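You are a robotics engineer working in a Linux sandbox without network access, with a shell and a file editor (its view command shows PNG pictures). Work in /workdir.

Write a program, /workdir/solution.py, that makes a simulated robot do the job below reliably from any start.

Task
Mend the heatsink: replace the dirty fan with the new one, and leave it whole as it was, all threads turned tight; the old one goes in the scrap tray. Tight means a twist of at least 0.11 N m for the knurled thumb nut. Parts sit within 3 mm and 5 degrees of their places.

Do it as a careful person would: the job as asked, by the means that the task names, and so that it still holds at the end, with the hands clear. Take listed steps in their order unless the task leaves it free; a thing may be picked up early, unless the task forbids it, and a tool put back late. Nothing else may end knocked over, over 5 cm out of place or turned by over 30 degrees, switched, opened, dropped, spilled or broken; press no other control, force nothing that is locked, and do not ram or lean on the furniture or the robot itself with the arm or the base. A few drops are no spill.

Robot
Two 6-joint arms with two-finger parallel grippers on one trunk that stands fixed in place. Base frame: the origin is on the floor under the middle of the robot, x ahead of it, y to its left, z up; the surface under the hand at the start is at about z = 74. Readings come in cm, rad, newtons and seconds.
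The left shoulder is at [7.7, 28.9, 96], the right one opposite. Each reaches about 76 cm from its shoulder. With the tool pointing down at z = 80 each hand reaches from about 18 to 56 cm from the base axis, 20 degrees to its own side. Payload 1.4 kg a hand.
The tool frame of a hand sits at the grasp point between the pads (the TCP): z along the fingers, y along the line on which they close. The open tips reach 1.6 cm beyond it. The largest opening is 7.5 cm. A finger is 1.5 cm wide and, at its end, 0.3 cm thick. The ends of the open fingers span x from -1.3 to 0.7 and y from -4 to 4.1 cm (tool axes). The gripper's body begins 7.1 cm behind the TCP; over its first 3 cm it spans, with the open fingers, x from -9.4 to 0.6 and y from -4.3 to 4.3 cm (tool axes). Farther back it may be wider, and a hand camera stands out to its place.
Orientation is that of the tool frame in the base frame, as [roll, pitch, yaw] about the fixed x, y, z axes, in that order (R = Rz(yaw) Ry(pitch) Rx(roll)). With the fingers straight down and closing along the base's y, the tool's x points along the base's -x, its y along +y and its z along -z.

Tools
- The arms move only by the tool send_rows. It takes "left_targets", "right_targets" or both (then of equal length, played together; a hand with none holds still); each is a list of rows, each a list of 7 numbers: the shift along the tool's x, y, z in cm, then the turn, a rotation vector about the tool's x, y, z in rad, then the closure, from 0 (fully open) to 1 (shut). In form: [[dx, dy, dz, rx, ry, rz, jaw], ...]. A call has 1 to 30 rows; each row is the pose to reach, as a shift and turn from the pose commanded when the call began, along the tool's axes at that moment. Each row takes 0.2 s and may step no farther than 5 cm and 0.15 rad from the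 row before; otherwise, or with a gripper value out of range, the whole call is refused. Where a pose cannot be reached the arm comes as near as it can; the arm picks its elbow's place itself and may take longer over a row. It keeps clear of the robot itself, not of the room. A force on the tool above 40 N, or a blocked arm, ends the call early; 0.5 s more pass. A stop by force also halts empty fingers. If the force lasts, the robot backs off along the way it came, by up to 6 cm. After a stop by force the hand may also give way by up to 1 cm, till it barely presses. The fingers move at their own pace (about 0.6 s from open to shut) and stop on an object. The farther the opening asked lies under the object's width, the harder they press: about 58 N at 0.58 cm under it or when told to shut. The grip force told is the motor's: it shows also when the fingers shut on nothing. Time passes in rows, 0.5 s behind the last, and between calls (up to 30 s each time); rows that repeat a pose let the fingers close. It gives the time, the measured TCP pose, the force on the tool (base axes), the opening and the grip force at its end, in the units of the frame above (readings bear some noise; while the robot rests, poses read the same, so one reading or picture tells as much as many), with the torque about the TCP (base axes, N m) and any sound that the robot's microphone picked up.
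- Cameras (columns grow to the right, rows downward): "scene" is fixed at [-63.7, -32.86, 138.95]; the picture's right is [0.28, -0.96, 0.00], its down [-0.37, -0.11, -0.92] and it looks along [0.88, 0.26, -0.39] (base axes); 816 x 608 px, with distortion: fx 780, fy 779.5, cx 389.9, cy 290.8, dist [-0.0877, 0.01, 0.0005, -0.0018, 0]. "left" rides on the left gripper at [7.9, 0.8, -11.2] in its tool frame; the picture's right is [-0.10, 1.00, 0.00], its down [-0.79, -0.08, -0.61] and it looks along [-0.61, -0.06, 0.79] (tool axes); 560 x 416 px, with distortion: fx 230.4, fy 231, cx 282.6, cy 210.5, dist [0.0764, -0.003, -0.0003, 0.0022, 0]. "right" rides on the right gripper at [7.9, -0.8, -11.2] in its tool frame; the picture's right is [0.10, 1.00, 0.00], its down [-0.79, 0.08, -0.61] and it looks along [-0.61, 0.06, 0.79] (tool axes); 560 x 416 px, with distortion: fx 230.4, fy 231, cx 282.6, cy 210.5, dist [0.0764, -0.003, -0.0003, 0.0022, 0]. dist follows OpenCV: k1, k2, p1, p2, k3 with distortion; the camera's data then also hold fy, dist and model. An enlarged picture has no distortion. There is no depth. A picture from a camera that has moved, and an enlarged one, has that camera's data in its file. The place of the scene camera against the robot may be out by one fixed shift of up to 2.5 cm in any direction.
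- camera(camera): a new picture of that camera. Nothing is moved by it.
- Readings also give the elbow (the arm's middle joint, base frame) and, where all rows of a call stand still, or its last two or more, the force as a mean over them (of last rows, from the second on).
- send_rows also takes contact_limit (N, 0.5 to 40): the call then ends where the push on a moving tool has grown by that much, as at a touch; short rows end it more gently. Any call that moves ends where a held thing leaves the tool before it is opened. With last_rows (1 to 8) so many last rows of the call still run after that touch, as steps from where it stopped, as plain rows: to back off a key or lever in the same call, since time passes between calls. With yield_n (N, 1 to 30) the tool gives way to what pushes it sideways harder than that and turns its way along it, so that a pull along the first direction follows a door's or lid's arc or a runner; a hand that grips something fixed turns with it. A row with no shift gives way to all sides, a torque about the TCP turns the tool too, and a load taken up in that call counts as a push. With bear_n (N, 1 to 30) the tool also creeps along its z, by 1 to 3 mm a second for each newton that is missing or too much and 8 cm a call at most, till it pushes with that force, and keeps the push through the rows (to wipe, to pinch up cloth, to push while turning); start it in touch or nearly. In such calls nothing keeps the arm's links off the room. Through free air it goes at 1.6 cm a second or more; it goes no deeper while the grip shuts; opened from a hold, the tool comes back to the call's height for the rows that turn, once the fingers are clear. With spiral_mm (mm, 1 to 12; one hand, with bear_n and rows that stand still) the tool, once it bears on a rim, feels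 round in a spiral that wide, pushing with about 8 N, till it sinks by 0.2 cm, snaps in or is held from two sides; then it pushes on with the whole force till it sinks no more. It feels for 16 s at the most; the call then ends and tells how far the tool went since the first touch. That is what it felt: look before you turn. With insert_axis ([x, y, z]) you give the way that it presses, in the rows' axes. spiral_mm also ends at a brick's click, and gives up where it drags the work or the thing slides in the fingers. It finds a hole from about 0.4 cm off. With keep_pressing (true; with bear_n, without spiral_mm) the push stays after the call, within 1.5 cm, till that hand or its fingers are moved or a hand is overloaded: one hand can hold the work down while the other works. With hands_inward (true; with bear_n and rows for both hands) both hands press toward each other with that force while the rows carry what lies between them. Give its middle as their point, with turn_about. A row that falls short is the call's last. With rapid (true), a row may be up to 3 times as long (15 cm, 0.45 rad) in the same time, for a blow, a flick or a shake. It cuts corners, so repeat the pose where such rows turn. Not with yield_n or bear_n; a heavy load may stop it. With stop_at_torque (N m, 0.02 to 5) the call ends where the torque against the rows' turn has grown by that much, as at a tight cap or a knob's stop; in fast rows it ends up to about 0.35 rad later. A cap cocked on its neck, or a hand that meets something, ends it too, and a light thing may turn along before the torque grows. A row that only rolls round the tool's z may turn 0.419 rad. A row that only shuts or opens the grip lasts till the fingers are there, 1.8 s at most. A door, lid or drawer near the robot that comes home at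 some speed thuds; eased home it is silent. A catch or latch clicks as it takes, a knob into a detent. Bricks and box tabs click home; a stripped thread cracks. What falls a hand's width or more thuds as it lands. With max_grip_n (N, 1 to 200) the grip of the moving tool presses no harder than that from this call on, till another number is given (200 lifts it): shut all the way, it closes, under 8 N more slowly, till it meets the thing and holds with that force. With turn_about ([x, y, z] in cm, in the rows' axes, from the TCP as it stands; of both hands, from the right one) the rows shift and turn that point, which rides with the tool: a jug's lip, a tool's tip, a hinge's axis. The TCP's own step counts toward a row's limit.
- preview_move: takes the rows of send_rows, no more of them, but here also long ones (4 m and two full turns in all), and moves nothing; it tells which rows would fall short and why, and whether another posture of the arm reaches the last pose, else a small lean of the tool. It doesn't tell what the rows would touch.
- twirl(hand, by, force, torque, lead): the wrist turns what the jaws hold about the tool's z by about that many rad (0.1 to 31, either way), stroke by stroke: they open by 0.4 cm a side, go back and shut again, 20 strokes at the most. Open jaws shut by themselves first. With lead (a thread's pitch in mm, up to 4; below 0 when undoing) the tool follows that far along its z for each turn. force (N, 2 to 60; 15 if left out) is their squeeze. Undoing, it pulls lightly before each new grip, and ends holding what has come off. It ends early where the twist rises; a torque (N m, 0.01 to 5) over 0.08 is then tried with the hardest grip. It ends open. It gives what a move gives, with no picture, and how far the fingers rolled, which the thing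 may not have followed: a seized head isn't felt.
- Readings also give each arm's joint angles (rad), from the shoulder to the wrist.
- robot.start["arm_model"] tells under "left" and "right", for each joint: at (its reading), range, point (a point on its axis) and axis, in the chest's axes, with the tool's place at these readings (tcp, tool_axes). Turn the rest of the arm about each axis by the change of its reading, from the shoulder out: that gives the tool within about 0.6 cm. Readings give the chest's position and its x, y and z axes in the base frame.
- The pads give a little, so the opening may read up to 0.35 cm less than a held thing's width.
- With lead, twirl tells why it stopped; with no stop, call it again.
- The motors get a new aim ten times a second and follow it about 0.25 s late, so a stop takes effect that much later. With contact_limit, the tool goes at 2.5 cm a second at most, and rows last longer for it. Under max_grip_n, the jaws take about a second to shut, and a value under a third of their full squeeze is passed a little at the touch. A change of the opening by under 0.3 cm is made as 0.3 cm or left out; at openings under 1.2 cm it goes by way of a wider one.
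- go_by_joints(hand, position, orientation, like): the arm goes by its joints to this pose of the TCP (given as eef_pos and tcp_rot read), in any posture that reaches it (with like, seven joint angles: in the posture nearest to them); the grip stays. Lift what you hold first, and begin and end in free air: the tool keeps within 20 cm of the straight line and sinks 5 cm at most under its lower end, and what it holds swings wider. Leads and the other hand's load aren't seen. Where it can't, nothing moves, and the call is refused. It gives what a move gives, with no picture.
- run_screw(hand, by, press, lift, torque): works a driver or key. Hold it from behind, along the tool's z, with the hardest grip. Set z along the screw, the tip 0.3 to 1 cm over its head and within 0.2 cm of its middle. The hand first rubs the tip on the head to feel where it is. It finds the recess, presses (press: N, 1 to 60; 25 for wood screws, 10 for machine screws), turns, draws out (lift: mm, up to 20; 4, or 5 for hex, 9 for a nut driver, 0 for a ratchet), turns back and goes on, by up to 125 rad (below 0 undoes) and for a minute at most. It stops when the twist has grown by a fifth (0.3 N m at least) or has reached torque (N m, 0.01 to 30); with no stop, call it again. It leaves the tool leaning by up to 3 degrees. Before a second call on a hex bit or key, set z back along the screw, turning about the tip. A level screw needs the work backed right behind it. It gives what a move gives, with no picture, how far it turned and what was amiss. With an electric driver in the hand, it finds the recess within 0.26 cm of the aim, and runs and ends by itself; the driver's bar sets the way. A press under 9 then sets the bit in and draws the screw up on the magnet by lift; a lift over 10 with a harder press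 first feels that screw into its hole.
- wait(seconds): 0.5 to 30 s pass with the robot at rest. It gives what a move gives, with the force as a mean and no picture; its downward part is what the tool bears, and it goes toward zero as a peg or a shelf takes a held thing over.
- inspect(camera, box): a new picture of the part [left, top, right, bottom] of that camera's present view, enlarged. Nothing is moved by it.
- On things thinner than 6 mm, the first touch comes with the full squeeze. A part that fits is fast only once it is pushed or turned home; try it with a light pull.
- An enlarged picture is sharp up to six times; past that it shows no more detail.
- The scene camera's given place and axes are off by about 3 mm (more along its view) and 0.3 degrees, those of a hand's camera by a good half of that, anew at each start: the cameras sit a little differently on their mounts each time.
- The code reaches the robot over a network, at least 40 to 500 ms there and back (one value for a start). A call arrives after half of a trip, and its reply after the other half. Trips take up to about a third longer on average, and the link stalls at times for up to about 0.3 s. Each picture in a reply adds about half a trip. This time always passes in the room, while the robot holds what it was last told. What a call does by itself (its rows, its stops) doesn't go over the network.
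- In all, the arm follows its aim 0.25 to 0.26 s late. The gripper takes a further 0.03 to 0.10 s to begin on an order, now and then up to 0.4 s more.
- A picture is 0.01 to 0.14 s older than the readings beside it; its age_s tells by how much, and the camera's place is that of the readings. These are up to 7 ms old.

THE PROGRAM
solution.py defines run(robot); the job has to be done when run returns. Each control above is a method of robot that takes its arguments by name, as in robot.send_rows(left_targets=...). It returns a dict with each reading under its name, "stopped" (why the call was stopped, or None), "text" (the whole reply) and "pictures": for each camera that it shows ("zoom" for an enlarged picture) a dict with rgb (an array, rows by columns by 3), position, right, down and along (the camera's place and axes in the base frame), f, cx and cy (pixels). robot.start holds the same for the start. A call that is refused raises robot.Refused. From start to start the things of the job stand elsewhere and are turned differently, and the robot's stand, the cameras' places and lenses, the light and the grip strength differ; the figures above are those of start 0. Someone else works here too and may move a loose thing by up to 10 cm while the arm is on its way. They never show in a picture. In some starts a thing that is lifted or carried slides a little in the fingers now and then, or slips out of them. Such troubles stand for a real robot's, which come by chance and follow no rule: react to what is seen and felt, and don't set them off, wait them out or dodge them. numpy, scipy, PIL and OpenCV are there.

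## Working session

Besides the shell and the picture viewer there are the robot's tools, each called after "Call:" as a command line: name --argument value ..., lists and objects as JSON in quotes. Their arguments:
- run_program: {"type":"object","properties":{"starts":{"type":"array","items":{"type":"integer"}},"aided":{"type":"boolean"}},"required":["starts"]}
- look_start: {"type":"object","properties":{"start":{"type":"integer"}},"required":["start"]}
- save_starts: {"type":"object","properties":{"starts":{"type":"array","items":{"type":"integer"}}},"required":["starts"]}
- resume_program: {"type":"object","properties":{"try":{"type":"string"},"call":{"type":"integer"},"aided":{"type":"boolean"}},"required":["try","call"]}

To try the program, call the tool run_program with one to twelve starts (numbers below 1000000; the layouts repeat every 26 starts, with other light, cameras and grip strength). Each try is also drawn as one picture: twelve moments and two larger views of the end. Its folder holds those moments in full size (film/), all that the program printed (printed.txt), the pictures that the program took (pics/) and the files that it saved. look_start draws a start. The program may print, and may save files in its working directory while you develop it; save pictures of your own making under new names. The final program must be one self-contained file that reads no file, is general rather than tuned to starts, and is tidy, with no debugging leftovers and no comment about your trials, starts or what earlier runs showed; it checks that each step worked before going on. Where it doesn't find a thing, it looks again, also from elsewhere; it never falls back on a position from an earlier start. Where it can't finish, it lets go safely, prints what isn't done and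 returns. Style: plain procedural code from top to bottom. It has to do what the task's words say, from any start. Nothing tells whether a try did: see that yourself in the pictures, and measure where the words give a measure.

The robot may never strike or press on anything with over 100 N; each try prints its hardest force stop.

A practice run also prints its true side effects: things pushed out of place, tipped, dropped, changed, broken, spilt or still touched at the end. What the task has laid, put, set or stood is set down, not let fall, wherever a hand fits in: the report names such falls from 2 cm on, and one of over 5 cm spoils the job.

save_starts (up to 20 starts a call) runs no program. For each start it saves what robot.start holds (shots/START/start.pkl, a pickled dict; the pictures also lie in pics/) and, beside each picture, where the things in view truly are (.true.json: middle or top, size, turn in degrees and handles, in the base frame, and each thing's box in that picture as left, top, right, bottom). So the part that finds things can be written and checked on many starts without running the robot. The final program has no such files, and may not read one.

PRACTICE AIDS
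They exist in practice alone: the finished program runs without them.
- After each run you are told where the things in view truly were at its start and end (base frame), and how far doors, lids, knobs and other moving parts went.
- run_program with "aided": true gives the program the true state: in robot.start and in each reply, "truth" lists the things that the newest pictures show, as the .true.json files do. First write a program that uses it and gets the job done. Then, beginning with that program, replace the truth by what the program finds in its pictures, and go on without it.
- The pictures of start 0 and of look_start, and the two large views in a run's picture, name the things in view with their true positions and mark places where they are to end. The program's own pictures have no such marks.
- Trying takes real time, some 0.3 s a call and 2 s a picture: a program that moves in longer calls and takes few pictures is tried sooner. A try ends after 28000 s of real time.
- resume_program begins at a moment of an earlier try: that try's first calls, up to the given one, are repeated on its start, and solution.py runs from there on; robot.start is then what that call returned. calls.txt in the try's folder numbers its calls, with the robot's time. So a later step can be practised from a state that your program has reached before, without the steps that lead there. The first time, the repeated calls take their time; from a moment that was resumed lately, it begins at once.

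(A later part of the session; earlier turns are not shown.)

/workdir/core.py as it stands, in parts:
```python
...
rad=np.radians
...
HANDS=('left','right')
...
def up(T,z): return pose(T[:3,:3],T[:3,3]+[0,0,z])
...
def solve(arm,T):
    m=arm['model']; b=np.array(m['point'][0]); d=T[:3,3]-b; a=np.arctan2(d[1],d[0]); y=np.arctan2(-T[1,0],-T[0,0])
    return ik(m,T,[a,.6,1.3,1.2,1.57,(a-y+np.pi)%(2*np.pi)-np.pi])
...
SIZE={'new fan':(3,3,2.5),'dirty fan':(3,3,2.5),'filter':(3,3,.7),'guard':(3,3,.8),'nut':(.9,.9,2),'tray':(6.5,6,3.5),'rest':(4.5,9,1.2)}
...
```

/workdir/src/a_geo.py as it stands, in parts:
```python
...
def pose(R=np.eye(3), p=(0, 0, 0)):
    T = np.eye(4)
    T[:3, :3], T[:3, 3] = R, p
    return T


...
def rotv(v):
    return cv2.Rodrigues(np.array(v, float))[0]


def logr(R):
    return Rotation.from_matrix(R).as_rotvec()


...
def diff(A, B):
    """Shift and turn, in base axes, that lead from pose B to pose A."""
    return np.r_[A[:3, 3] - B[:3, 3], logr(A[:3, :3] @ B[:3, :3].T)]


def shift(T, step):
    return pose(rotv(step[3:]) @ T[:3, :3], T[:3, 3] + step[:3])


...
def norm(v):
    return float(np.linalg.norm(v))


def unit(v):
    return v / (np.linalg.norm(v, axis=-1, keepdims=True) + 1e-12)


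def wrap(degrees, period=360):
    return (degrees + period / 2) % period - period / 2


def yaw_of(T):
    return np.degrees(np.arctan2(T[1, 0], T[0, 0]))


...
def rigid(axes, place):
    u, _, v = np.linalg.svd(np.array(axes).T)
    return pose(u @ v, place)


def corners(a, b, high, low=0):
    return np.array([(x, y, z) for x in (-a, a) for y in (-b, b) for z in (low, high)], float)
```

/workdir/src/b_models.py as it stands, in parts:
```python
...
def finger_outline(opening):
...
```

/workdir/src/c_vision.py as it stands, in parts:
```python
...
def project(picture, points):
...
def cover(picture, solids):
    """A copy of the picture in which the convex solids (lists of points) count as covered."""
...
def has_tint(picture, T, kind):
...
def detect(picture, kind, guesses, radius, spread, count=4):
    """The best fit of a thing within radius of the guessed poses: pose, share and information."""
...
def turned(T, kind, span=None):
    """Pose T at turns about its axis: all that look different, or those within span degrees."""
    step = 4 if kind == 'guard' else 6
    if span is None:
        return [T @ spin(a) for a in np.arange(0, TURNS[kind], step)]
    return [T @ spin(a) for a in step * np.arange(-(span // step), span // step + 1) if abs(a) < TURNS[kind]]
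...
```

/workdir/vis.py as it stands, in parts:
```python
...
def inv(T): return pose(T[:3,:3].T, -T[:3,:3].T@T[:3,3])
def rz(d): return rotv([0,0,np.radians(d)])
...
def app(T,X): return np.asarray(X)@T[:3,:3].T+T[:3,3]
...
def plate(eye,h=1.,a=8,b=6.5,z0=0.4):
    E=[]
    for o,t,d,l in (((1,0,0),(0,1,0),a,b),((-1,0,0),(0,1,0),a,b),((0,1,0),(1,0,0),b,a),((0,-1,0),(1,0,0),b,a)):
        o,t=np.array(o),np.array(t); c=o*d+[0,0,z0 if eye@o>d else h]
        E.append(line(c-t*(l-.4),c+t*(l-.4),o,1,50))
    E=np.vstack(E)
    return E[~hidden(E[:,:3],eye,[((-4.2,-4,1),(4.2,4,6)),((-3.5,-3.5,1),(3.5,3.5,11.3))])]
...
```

View /workdir/m1.png

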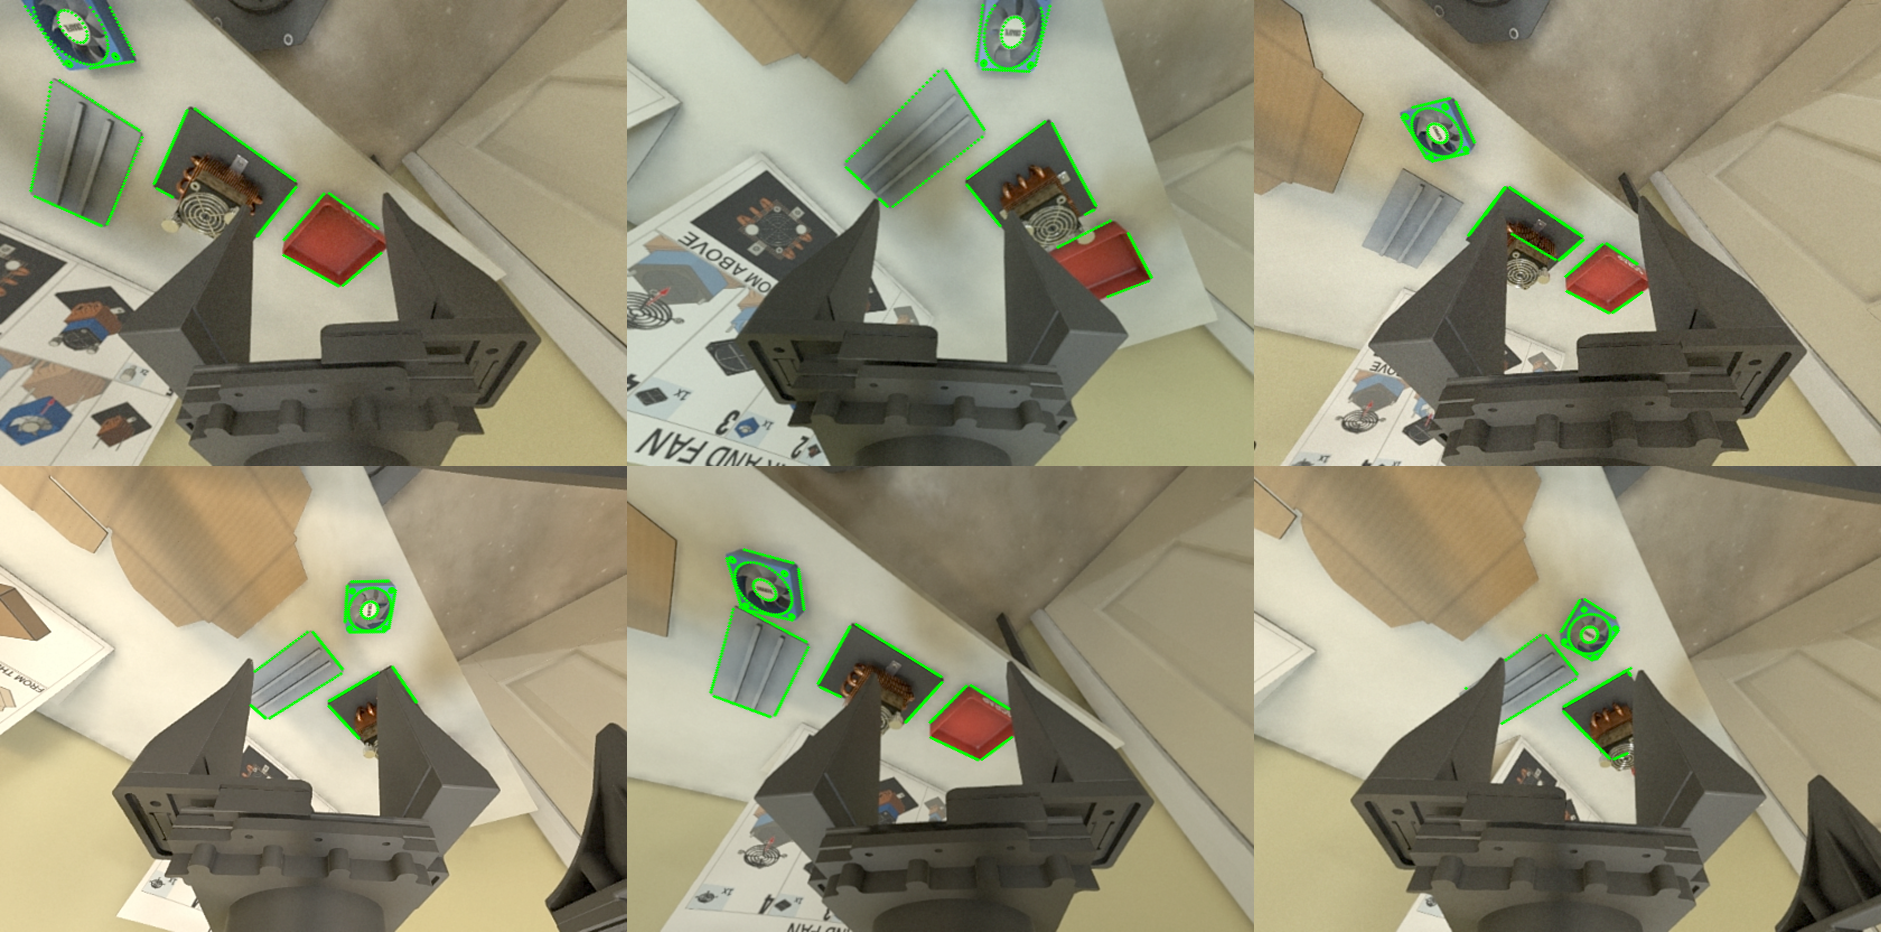

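```bash
cd /workdir; cat > src/d_arm.py <<'E'


# ---------------------------------------------------------------- the arms
# The arms are not where they read. A Kalman filter learns their errors, and the heatsink's place,
# from every picture of the heatsink's base plate.

S = {}
JOINTS = [0, 1, 3, 4, 5, 6]
PER_ARM = 36


def reading(reply, hand):
    return pose(Rotation.from_euler('xyz', reply[hand + '_tcp_rot']).as_matrix(), reply[hand + '_eef_pos'])


def camera_pose(picture):
    return rigid([picture['right'], picture['down'], picture['along']], picture['position'])


def setup(robot):
    S.update(robot=robot, errors=np.zeros(2 * PER_ARM + 3), doubt=np.eye(2 * PER_ARM + 3), things={})
    for i, hand in enumerate(HANDS):
        lens, tool = robot.start['pictures'][hand], reading(robot.start, hand)
        mount = inv(tool) @ camera_pose(lens)
        S[hand] = dict(name=hand, model=robot.start['arm_model'][hand], lens=lens, given=mount, mount=mount,
                       columns=np.arange(PER_ARM) + i * PER_ARM, command=tool, adrift=True, width=7.5,
                       load=None, trained=False)
    note(robot.start)


def note(reply):
    for hand in HANDS:
        if hand + '_tcp_rot' in reply:
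            S[hand].update(read=reading(reply, hand), joints=np.array(reply[hand + '_joint angles'])[JOINTS],
                           opening=reply[hand + '_opening'], twist=reply[hand + '_torque'][2])
    return reply


def call(control, **arguments):
    return note(getattr(S['robot'], control)(**arguments))


def chain(arm, joints):
    """Tool pose, Jacobian, joint axes and points on them at these joint angles."""
    model, T, axes, points = arm['model'], pose(p=(0, 0, 96)), [], []
    for i, angle in zip(JOINTS, joints):
        axis, point = unit(np.array(model['axis'][i])), np.array(model['point'][i])
        axes.append(T[:3, :3] @ axis)
        points.append(app(T, point))
        R = rotv(axis * (angle - model['at'][i]))
        T = T @ pose(R, point - R @ point)
    T, axes, points = T @ rigid(model['tool_axes'], model['tcp']), np.array(axes), np.array(points)
    return T, np.vstack([np.cross(axes, T[:3, 3] - points).T, axes.T]), axes, points


def bearing(arm, place):
    d = place[:2] - np.array(arm['model']['point'][0][:2])
    return np.degrees(np.arctan2(d[1], d[0]))


def heading(arm, T):
    """The tool's turn about the vertical, counted from the side on which the wrist can reach it."""
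    ahead = bearing(arm, T[:3, 3])
    return ahead + wrap(np.degrees(np.arctan2(-T[0, 1], T[1, 1])) - ahead)


def joints_for(arm, T):
    """Joint angles for tool pose T, and how far they keep from their stops (below 0: out of reach)."""
    ahead = bearing(arm, T[:3, 3])
    joints = np.array([rad(ahead), 0.6, 1.3, 1.2, 1.57, rad(heading(arm, T) - ahead)])
    low, high = np.array(arm['model']['range'])[JOINTS].T
    for _ in range(20):
        tool, J = chain(arm, joints)[:2]
        miss = diff(T, tool)
        if abs(miss).max() < 1e-3:
            return joints, min(((joints - low) * [1, 1, 0.6, 1, 1, 1]).min(),
                               ((high - joints) * [1, 1, 1, 2, 1, 1.5]).min())
        step = np.linalg.solve(J.T @ J + 1e-9 * np.eye(6), J.T @ miss)
        joints = joints + step * min(1, 0.4 / abs(step).max())
    return joints, -1.0


def lever(offset):
    """How a small shift and turn about a point moves a frame at this offset from it."""
    A = np.eye(6)
    A[:3, 3:] = np.cross(np.eye(3), offset).T
    return A


def sensitivity(arm, joints):
    """How the tool's pose depends on the errors: the joints' offsets, scales and sag, the arm's
    stand, the tool's seat, and a part that holds only near the present posture."""
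    T, J, axes, points = chain(arm, joints)
    middle = [0.5 if arm['name'] == 'right' else -0.5, 0.7, 1.2, 1.3, 1.57, 0]
    sag = (np.cross(points[5] - points, [0, 0, -1.0]) * axes).sum(1)
    F = np.zeros((6, len(S['errors'])))
    F[:, arm['columns']] = np.c_[J * rad(2), J * (joints - middle) * rad(0.2), J * sag * rad(0.06),
                                 lever(T[:3, 3] - [42, 0, 80]) * np.repeat([0.5, rad(0.5)], 3),
                                 np.kron(np.eye(2), T[:3, :3]) * np.repeat([0.05, rad(0.3)], 3),
                                 np.diag([0.1, 0.1, 0.06, rad(0.15), rad(0.15), rad(0.15)])]
    return F, J


def where(arm):
    """The tool's true pose as well as it is known, with the play in the shoulder."""
    F, J = sensitivity(arm, arm['joints'])
    lag = np.linalg.solve(J, diff(arm['command'], arm['read']))[0]
    return shift(arm['read'], F @ S['errors'] - J[:, 0] * rad(0.14) * np.tanh(lag / rad(0.1)))


def aim(arm, T):
    """The command that takes the tool to the true pose T."""
    command = T
    for _ in range(2):
        command = shift(T, -sensitivity(arm, joints_for(arm, command)[0])[0] @ S['errors'])
    return command


def learn(arm, seen, information):
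    """Updates the errors and the heatsink's place from the pose in which the heatsink was seen."""
    sink, P = S['things']['sink'], S['doubt']
    miss = diff(seen, sink['pose'])
    H = -lever(sink['pose'][:3, 3] - where(arm)[:3, 3]) @ sensitivity(arm, arm['joints'])[0]
    H[[0, 1, 5], [-3, -2, -1]] = 1, 1, rad(3)
    noise = 0.5 * np.linalg.inv(information + 1e-3 * np.eye(6)) + np.diag([0.01] * 3 + [0.0005] * 3) ** 2
    surprise = miss @ np.linalg.solve(H @ P @ H.T + noise, miss)
    P[-3:, -3:] += np.eye(3) * (4 if surprise > 40 and arm['trained'] else 1e-4)
    gain = P @ H.T @ np.linalg.inv(H @ P @ H.T + noise)
    S['errors'] += gain @ miss
    S['doubt'] = P - gain @ H @ P
    x, y, turn = S['errors'][-3:]
    sink['pose'] = shift(sink['pose'], [x, y, 0, 0, 0, turn * rad(3)])
    S['errors'][-3:] = 0
    DBG['learn'] = (miss, surprise)


def path(arm, A, B, step):
    """Poses from A to B, at most step cm and 0.14 rad apart, that keep the wrist off its stop."""
    a, b = heading(arm, A), heading(arm, B)
    level = rz(-a) @ A[:3, :3]
    lean, way = logr(rz(-b) @ B[:3, :3] @ level.T), B[:3, 3] - A[:3, 3]
    n = int(max(norm(way) / step, norm(lean + [0, 0, rad(b - a)]) / 0.14)) + 1
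    return [pose(rz(a + (b - a) * s) @ rotv(lean * s) @ level, A[:3, 3] + way * s) for s in np.arange(1, n + 1) / n]


def send(arm, commands, step=3.0, **options):
    """Runs the arm through the commands; raises RuntimeError if it is stopped or falls short."""
    commands = [C for A, B in zip([arm['command']] + commands, commands) for C in path(arm, A, B, step)]
    while commands:
        batch, commands, before = commands[:30], commands[30:], arm['joints']
        rows = [inv(arm['command']) @ C for C in batch]
        rows = [np.r_[R[:3, 3], logr(R[:3, :3]), 1 - arm['width'] / 7.5].tolist() for R in rows]
        reply = call('send_rows', **{arm['name'] + '_targets': rows}, **options)
        arm['command'] = batch[-1]
        local, fade = arm['columns'][-6:], np.exp(-0.03 - norm(arm['joints'] - before))
        S['errors'][local] *= fade
        S['doubt'][local] *= fade
        S['doubt'][:, local] *= fade
        S['doubt'][local, local] += 1 - fade ** 2
        trouble = reply['stopped'] or next((key for key in reply if 'out of reach' in key), None)
        if trouble:
            arm.update(command=arm['read'], adrift=True)
            raise RuntimeError(trouble)


def move(arm, T, step=0.4):
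    send(arm, [aim(arm, T)], step)


def jaws(arm, width, force=200):
    arm['width'] = width
    send(arm, [arm['command']], max_grip_n=force)


def settle(arm, T, tolerance):
    """Takes out what the joints' friction leaves of the way to T."""
    for _ in range(4):
        miss = diff(T, where(arm))
        if norm(miss[:3]) > 1.2:
            raise RuntimeError('the hand is held up')
        if norm(miss[:2]) < tolerance and abs(miss[2]) < 1.5 * tolerance:
            return
        send(arm, [shift(arm['command'], 0.8 * miss)] * 2)


# ---------------------------------------------------------------- getting about

def place_of(name):
    thing = S['things'][name]
    return S['things']['sink']['pose'] @ thing['pose'] if thing['mounted'] else thing['pose']


def kind_of(name):
    return 'nut' if 'nut' in name else name


def solid(name, T, margin=0.0):
    a, b, high = SIZE[kind_of(name)]
    return app(T, corners(a + margin, b + margin, high + margin, -margin))


def pinch(point, yaw, tilt):
    """The tool leaning by tilt degrees, with the lowest corners of its fingers level with the point."""
    t = rad(tilt)
    low = max(1.58 * np.cos(t) + 0.7 * np.sin(t), 1.5 * np.cos(t) - 0.45 * np.sin(t))
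    return pose(rz(yaw) @ rotv([0, -t, 0]) @ np.diag([-1.0, 1, -1]), point + rz(yaw) @ [-0.12 - 0.01 * tilt, 0, low])


def hand_points(width):
    """Points on the fingers, the gripper's body and the camera, in the tool's frame."""
    fingers = ((0.7, 1.55, 0.3), (-0.45, 1.45, 0.3), (0.7, 0, 0.4), (-1.65, 0, 0.4), (0.7, -2.2, 1),
               (-3.6, -2.2, 1), (0.7, -4.7, 2), (-3, -4.7, 2), (-6.2, -4.7, 2))
    camera = ((3.5, -12), (6.2, -12.3), (9.6, -9.7), (11.3, -11.9))
    return np.array([(x, s * (width / 2 + thick), z) for s in (-1, 1) for x, z, thick in fingers]
                    + [(x, y, z) for x in (-9.4, -7, -4.4, -2, 0.6) for y in (-4.6, -2.3, 0, 2.3, 4.6) for z in (-7.1, -11)]
                    + [(x, y, z) for x, z in camera for y in (-3, 0, 3)])


def rise_needed(T, points, skip=(), gap=0.8):
    """How much higher than T the points must be to clear the robot's shelf and the things by gap."""
    points, need = app(T, points), 0.0
    boxes = [(pose(p=(0, 0, TABLE)), (15, 45, 12))]
    for name, thing in S['things'].items():
        if name not in skip and not thing['mounted'] and name not in (S['left']['load'], S['right']['load']):
            sizes = [(8, 6.5, 1), (6, 4.2, 5.8), (3.4, 3.4, 11.6)] if name == 'sink' else [SIZE[kind_of(name)]]
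            level = pose(rz(yaw_of(thing['pose'])), thing['pose'][:3, 3])
            boxes += [(level, size) for size in sizes]
    for frame, (a, b, high) in boxes:
        local = app(inv(frame), points)
        over = (abs(local[:, 0]) < a + gap) & (abs(local[:, 1]) < b + gap)
        if over.any():
            need = max(need, high + gap - local[over, 2].min())
    return need


def effort(arm, T, width, skip=(), rise=0.0):
    """The cost of working at T and up to rise above it; 30 or more: it collides or is out of reach."""
    margin = min(joints_for(arm, up(T, z))[1] for z in {0.0, rise})
    hit = rise_needed(T, hand_points(width), skip)
    return (100 * (margin < 0.12) + 30 * (hit > 0) + 10 * hit + 10 * max(0, 0.45 - margin)
            + abs(heading(arm, T) - bearing(arm, T[:3, 3])) / 150)


def travel(arm, T, width=None):
    """Goes up, over whatever is in the way, and down to T."""
    start = where(arm)
    points = hand_points(max(arm['opening'], width or 0))
    if arm['load']:
        points = np.vstack([points, solid(arm['load'], arm['held'])])
    way = [start] + path(arm, start, T, 1.5)
    z = np.array([X[2, 3] + rise_needed(X, points, gap=1.5) for X in way])
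    z = np.max([z, np.r_[z[1:], 0], np.r_[0, z[:-1]]], 0)
    z = np.minimum(np.maximum.accumulate(z), np.maximum.accumulate(z[::-1])[::-1])
    commands = []
    for X, height in zip(way, z):
        outward = rz(bearing(arm, X[:3, 3])) @ [0, -1, 0]
        leaning = (shift(up(X, height - X[2, 3]), np.r_[0, 0, 0, rad(a) * outward]) for a in range(0, 41, 4))
        commands.append(aim(arm, next((L for L in leaning if joints_for(arm, L)[1] > 0.1), X)))
    if z[0] > start[2, 3] + 0.3 or arm['adrift']:
        send(arm, commands[:1], 1.0)
    if arm['adrift']:
        call('go_by_joints', hand=arm['name'], position=commands[0][:3, 3].tolist(),
             orientation=Rotation.from_matrix(commands[0][:3, :3]).as_euler('xyz').tolist(),
             like=np.insert(arm['joints'], 2, 0).tolist())
        arm['adrift'] = False
    if width is not None:
        arm['width'] = width
    send(arm, commands[1:] + [aim(arm, T)], 1.8)


def park(arm):
    home = pinch(np.array([27, 37 if arm['name'] == 'left' else -37, TABLE + 26]), 0, 0)
    if norm(diff(where(arm), home)[:3]) > 4:
        travel(arm, home)
E
cat > src/e_look.py <<'E'


# ---------------------------------------------------------------- looking

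ENOUGH = {'sink': 0.8, 'rest': 0.75, 'tray': 0.7, 'new fan': 0.6, 'dirty fan': 0.6, 'filter': 0.55,
          'guard': 0.58, 'nut': 0.55}
FINGER_SOLIDS = ([(-4.1, 0, -2.65), (-1.75, -0.12, 0.1), (-0.45, -0.14, 1.4), (0.85, -0.1, 1.55),
                  (0.85, 0.25, 1.55), (0.85, 0.75, -1.4), (-4.1, 0.9, -2.65)],
                 [(0.85, 0.75, -1.4), (0.85, 2.1, -4.7), (0.85, 0, -1.4), (-4.1, 0, -2.65), (-6.3, 0, -4.7),
                  (-9.4, 0, -7.1), (-9.4, 3, -7.1), (0.85, 2.6, -7.1)])


def develop(arm, picture, bare=False):
    """The picture with the camera's true pose and, unless bare, the hand and its load masked."""
    tool = where(arm)
    picture = dict(picture, camera=tool @ arm['mount'] @ inv(arm['given']) @ inv(arm['read']) @ camera_pose(picture))
    solids = [app(tool, (np.array(P) + [0, arm['opening'] / 2, 0]) * [1, s, 1]) for P in FINGER_SOLIDS for s in (-1, 1)]
    solids.append(app(tool, corners(5.3, 9, -5.5, -13) + [-5.3, 0, 0]))
    if arm['load']:
        solids.append(solid(arm['load'], tool @ arm['held'], 0.25))
    return cover(picture, [] if bare else solids)


def snap(arm, points=None):
    """A picture of the hand's camera, enlarged round the points if any are given."""
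    if points is None:
        return call('camera', camera=arm['name'])['pictures'][arm['name']]
    uv = project(dict(arm['lens'], camera=where(arm) @ arm['mount']), points)
    size = np.array(arm['lens']['rgb'].shape[1::-1])
    low = np.clip(uv.min(0), 0, size - 40)
    box = np.r_[low, np.clip(uv.max(0), low + 40, size)].astype(int).tolist()
    return call('inspect', camera=arm['name'], box=box)['pictures']['zoom']


def calibrate_mount(arm):
    """Finds how the camera sits on the hand from the outline of the fingers."""
    tool = where(arm)
    picture = develop(arm, snap(arm, app(tool, corners(3, arm['opening'] / 2 + 2, 2, -4))), bare=True)
    seen, share, _ = fit(picture, tool, lambda eye: finger_outline(arm['opening']),
                         (0.4, 0.4, 0.4, 0.006, 0.006, 0.006), (12, 9, 6, 4, 3, 2, 1.5))
    if share > 0.6:
        arm['mount'] = inv(seen) @ tool @ arm['mount']
    return share > 0.75


def sink_in(arm, raw, radius=0):
    """The heatsink's pose and the fit's information in a picture, or None."""
    picture, sink, spread = develop(arm, raw), place_of('sink'), (1, 1, 1, 0.03, 0.03, 0.05)
    seen, share, information = fit(picture, sink, sink_outline, spread)
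    if share < ENOUGH['sink'] and radius:
        seen, share, information = detect(picture, 'sink', turned(sink, 'sink', 88), radius, 2 * np.array(spread))
    DBG['sink'] = share
    return (seen, information) if share >= ENOUGH['sink'] else None


def see_sink(arm):
    """Brings the arm's errors and the heatsink's place up to date. The hand must not touch anything."""
    before = place_of('sink')
    raw = snap(arm, solid('sink', before, 1.0))
    sight = sink_in(arm, raw, 4)
    if sight is None:
        S['things']['sink']['sure'] = False
        raise RuntimeError('the heatsink is not where it was')
    learn(arm, *sight)
    if arm['trained'] and norm(diff(place_of('sink'), before) * [1, 1, 0, 0, 0, 5]) > 0.6:
        raise RuntimeError('the heatsink has moved')
    return raw


def remember(name, T, mounted=False):
    S['things'][name] = dict(pose=inv(place_of('sink')) @ T if mounted else T, mounted=mounted, sure=True)


def sight_of(arm, name, expected, spread, radius, raw=None, bare=False):
    """The thing's pose near the expected one, or None."""
    kind = kind_of(name)
    picture = develop(arm, raw or snap(arm, solid(name, expected, 1.0 + 0.4 * radius)), bare)
    if kind in ('rest', 'tray'):
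        picture = cover(picture, [solid(other, place_of(other), 0.3) for other in ('guard', 'filter', 'dirty fan', 'sink')
                                  if other in S['things']])
    seen, share, _ = fit(picture, expected, OUTLINE[kind], spread)
    if share < ENOUGH[kind] + 0.15:
        seen, share, _ = max((seen, share, None), detect(picture, kind, turned(expected, kind, 12), radius, spread),
                             key=lambda result: result[1])
    DBG['sight'] = (picture, seen, share)
    return seen if share >= ENOUGH[kind] and has_tint(picture, seen, kind) else None


def locate(arm, name):
    """Looks at a thing from close by and notes its pose; raises RuntimeError if it has left its place."""
    thing, expected = S['things'][name], place_of(name)
    slack = (0.5, 0.5, 0.1, 0.005, 0.005, 0.001) if kind_of(name) == 'nut' else (0.5, 0.5, 0.4, 0.03, 0.03, 0.1)
    seen = sight_of(arm, name, expected, slack, 2.5)
    if seen is None:
        thing['sure'] = False
        raise RuntimeError('the %s is not where it was' % name)
    remember(name, seen, thing['mounted'])
    return seen


def check_hold(arm, raw=None):
    """Measures how the load lies in the fingers now."""
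    name, tool = arm['load'], where(arm)
    slack = (0.3, 0.3, 0.1, 0.01, 0.01, 0.001) if kind_of(name) == 'nut' else (0.3, 0.3, 0.3, 0.1, 0.1, 0.1)
    seen = sight_of(arm, name, tool @ arm['held'], slack, 1.0, raw, bare=True)
    if seen is None:
        raise RuntimeError('the %s does not show in the hand' % name)
    arm['held'] = inv(tool) @ seen


def use(arm):
    """Clears the way for an arm and, the first time, learns its errors round the heatsink."""
    park(S['left' if arm['name'] == 'right' else 'right'])
    if arm['trained']:
        return
    for turn, height, tilt in ((0, 17, 0), (-65, 15, 0), (65, 15, 0), (0, 13, 24)):
        point = app(place_of('sink'), (0, 0, height))
        views = [pinch(point, bearing(arm, point) + k * turn, t) for k in (1, 0.5) for t in range(tilt, 41, 8)]
        view = next((T for T in views if effort(arm, T, 7.5) < 3), None)
        if view is not None:
            travel(arm, view, 7.5)
            see_sink(arm)
    arm['trained'] = True


def pick_out(arm, raw, names):
    """Notes those of the big things that show in a wide picture."""
    for name in names:
        picture = develop(arm, raw)
        if name != 'sink':
            sink = place_of('sink')
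            picture = cover(picture, [solid('sink', sink, 0.3), app(sink, corners(3.5, 3.5, 11.3))])
        loose = 2.0 if name == 'sink' else 0.6
        guesses = [turned(pose(p=(42, 0, TABLE + z)), name) for z in ((-2, 2) if name == 'sink' else (0,))]
        seen, share, _ = max((detect(picture, name, g, 34, loose * np.array([1, 1, 1, 0.03, 0.03, 0.2])) for g in guesses),
                             key=lambda result: result[1])
        if share > ENOUGH[name] + 0.1:
            remember(name, pose(rz(yaw_of(seen)), (*seen[:2, 3], TABLE)))


def survey(names):
    """Looks over the table with both hands, from as many places as it takes to find the things."""
    for x, y, yaw in ((30, 13, 0), (32, 13, 50), (32, 13, -50), (28, 25, 0), (36, 2, 0), (26, 2, -80), (26, 2, 80)):
        for side, hand in ((1, 'left'), (-1, 'right')):
            arm, missing = S[hand], [name for name in names if not S['things'].get(name, {}).get('sure')]
            if not missing and all('seen' in S[h] for h in HANDS):
                return
            view = pinch(np.array([x, side * y, TABLE + 23]), side * yaw, 0)
            if abs(y) < 13 or 'sink' in S['things'] and any(S[h]['trained'] for h in HANDS):
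                park(S['left' if hand == 'right' else 'right'])
            travel(arm, view, None if arm['load'] else 7.5)
            if not arm.get('seen'):
                arm['seen'] = calibrate_mount(arm)
            raw = snap(arm)
            if 'sink' in missing:
                pick_out(arm, raw, ['sink'])
                S['doubt'][-3:, -3:] += 9 * np.eye(3)
            if S['things'].get('sink', {}).get('sure'):
                sight = sink_in(arm, raw, 8)
                if sight:
                    learn(arm, *sight)
                    pick_out(arm, raw, [name for name in missing if name != 'sink'])
    missing = [name for name in names if not S['things'].get(name, {}).get('sure')]
    if missing:
        raise RuntimeError('not found: ' + ', '.join(missing))
E
```

```text
(no output)
```

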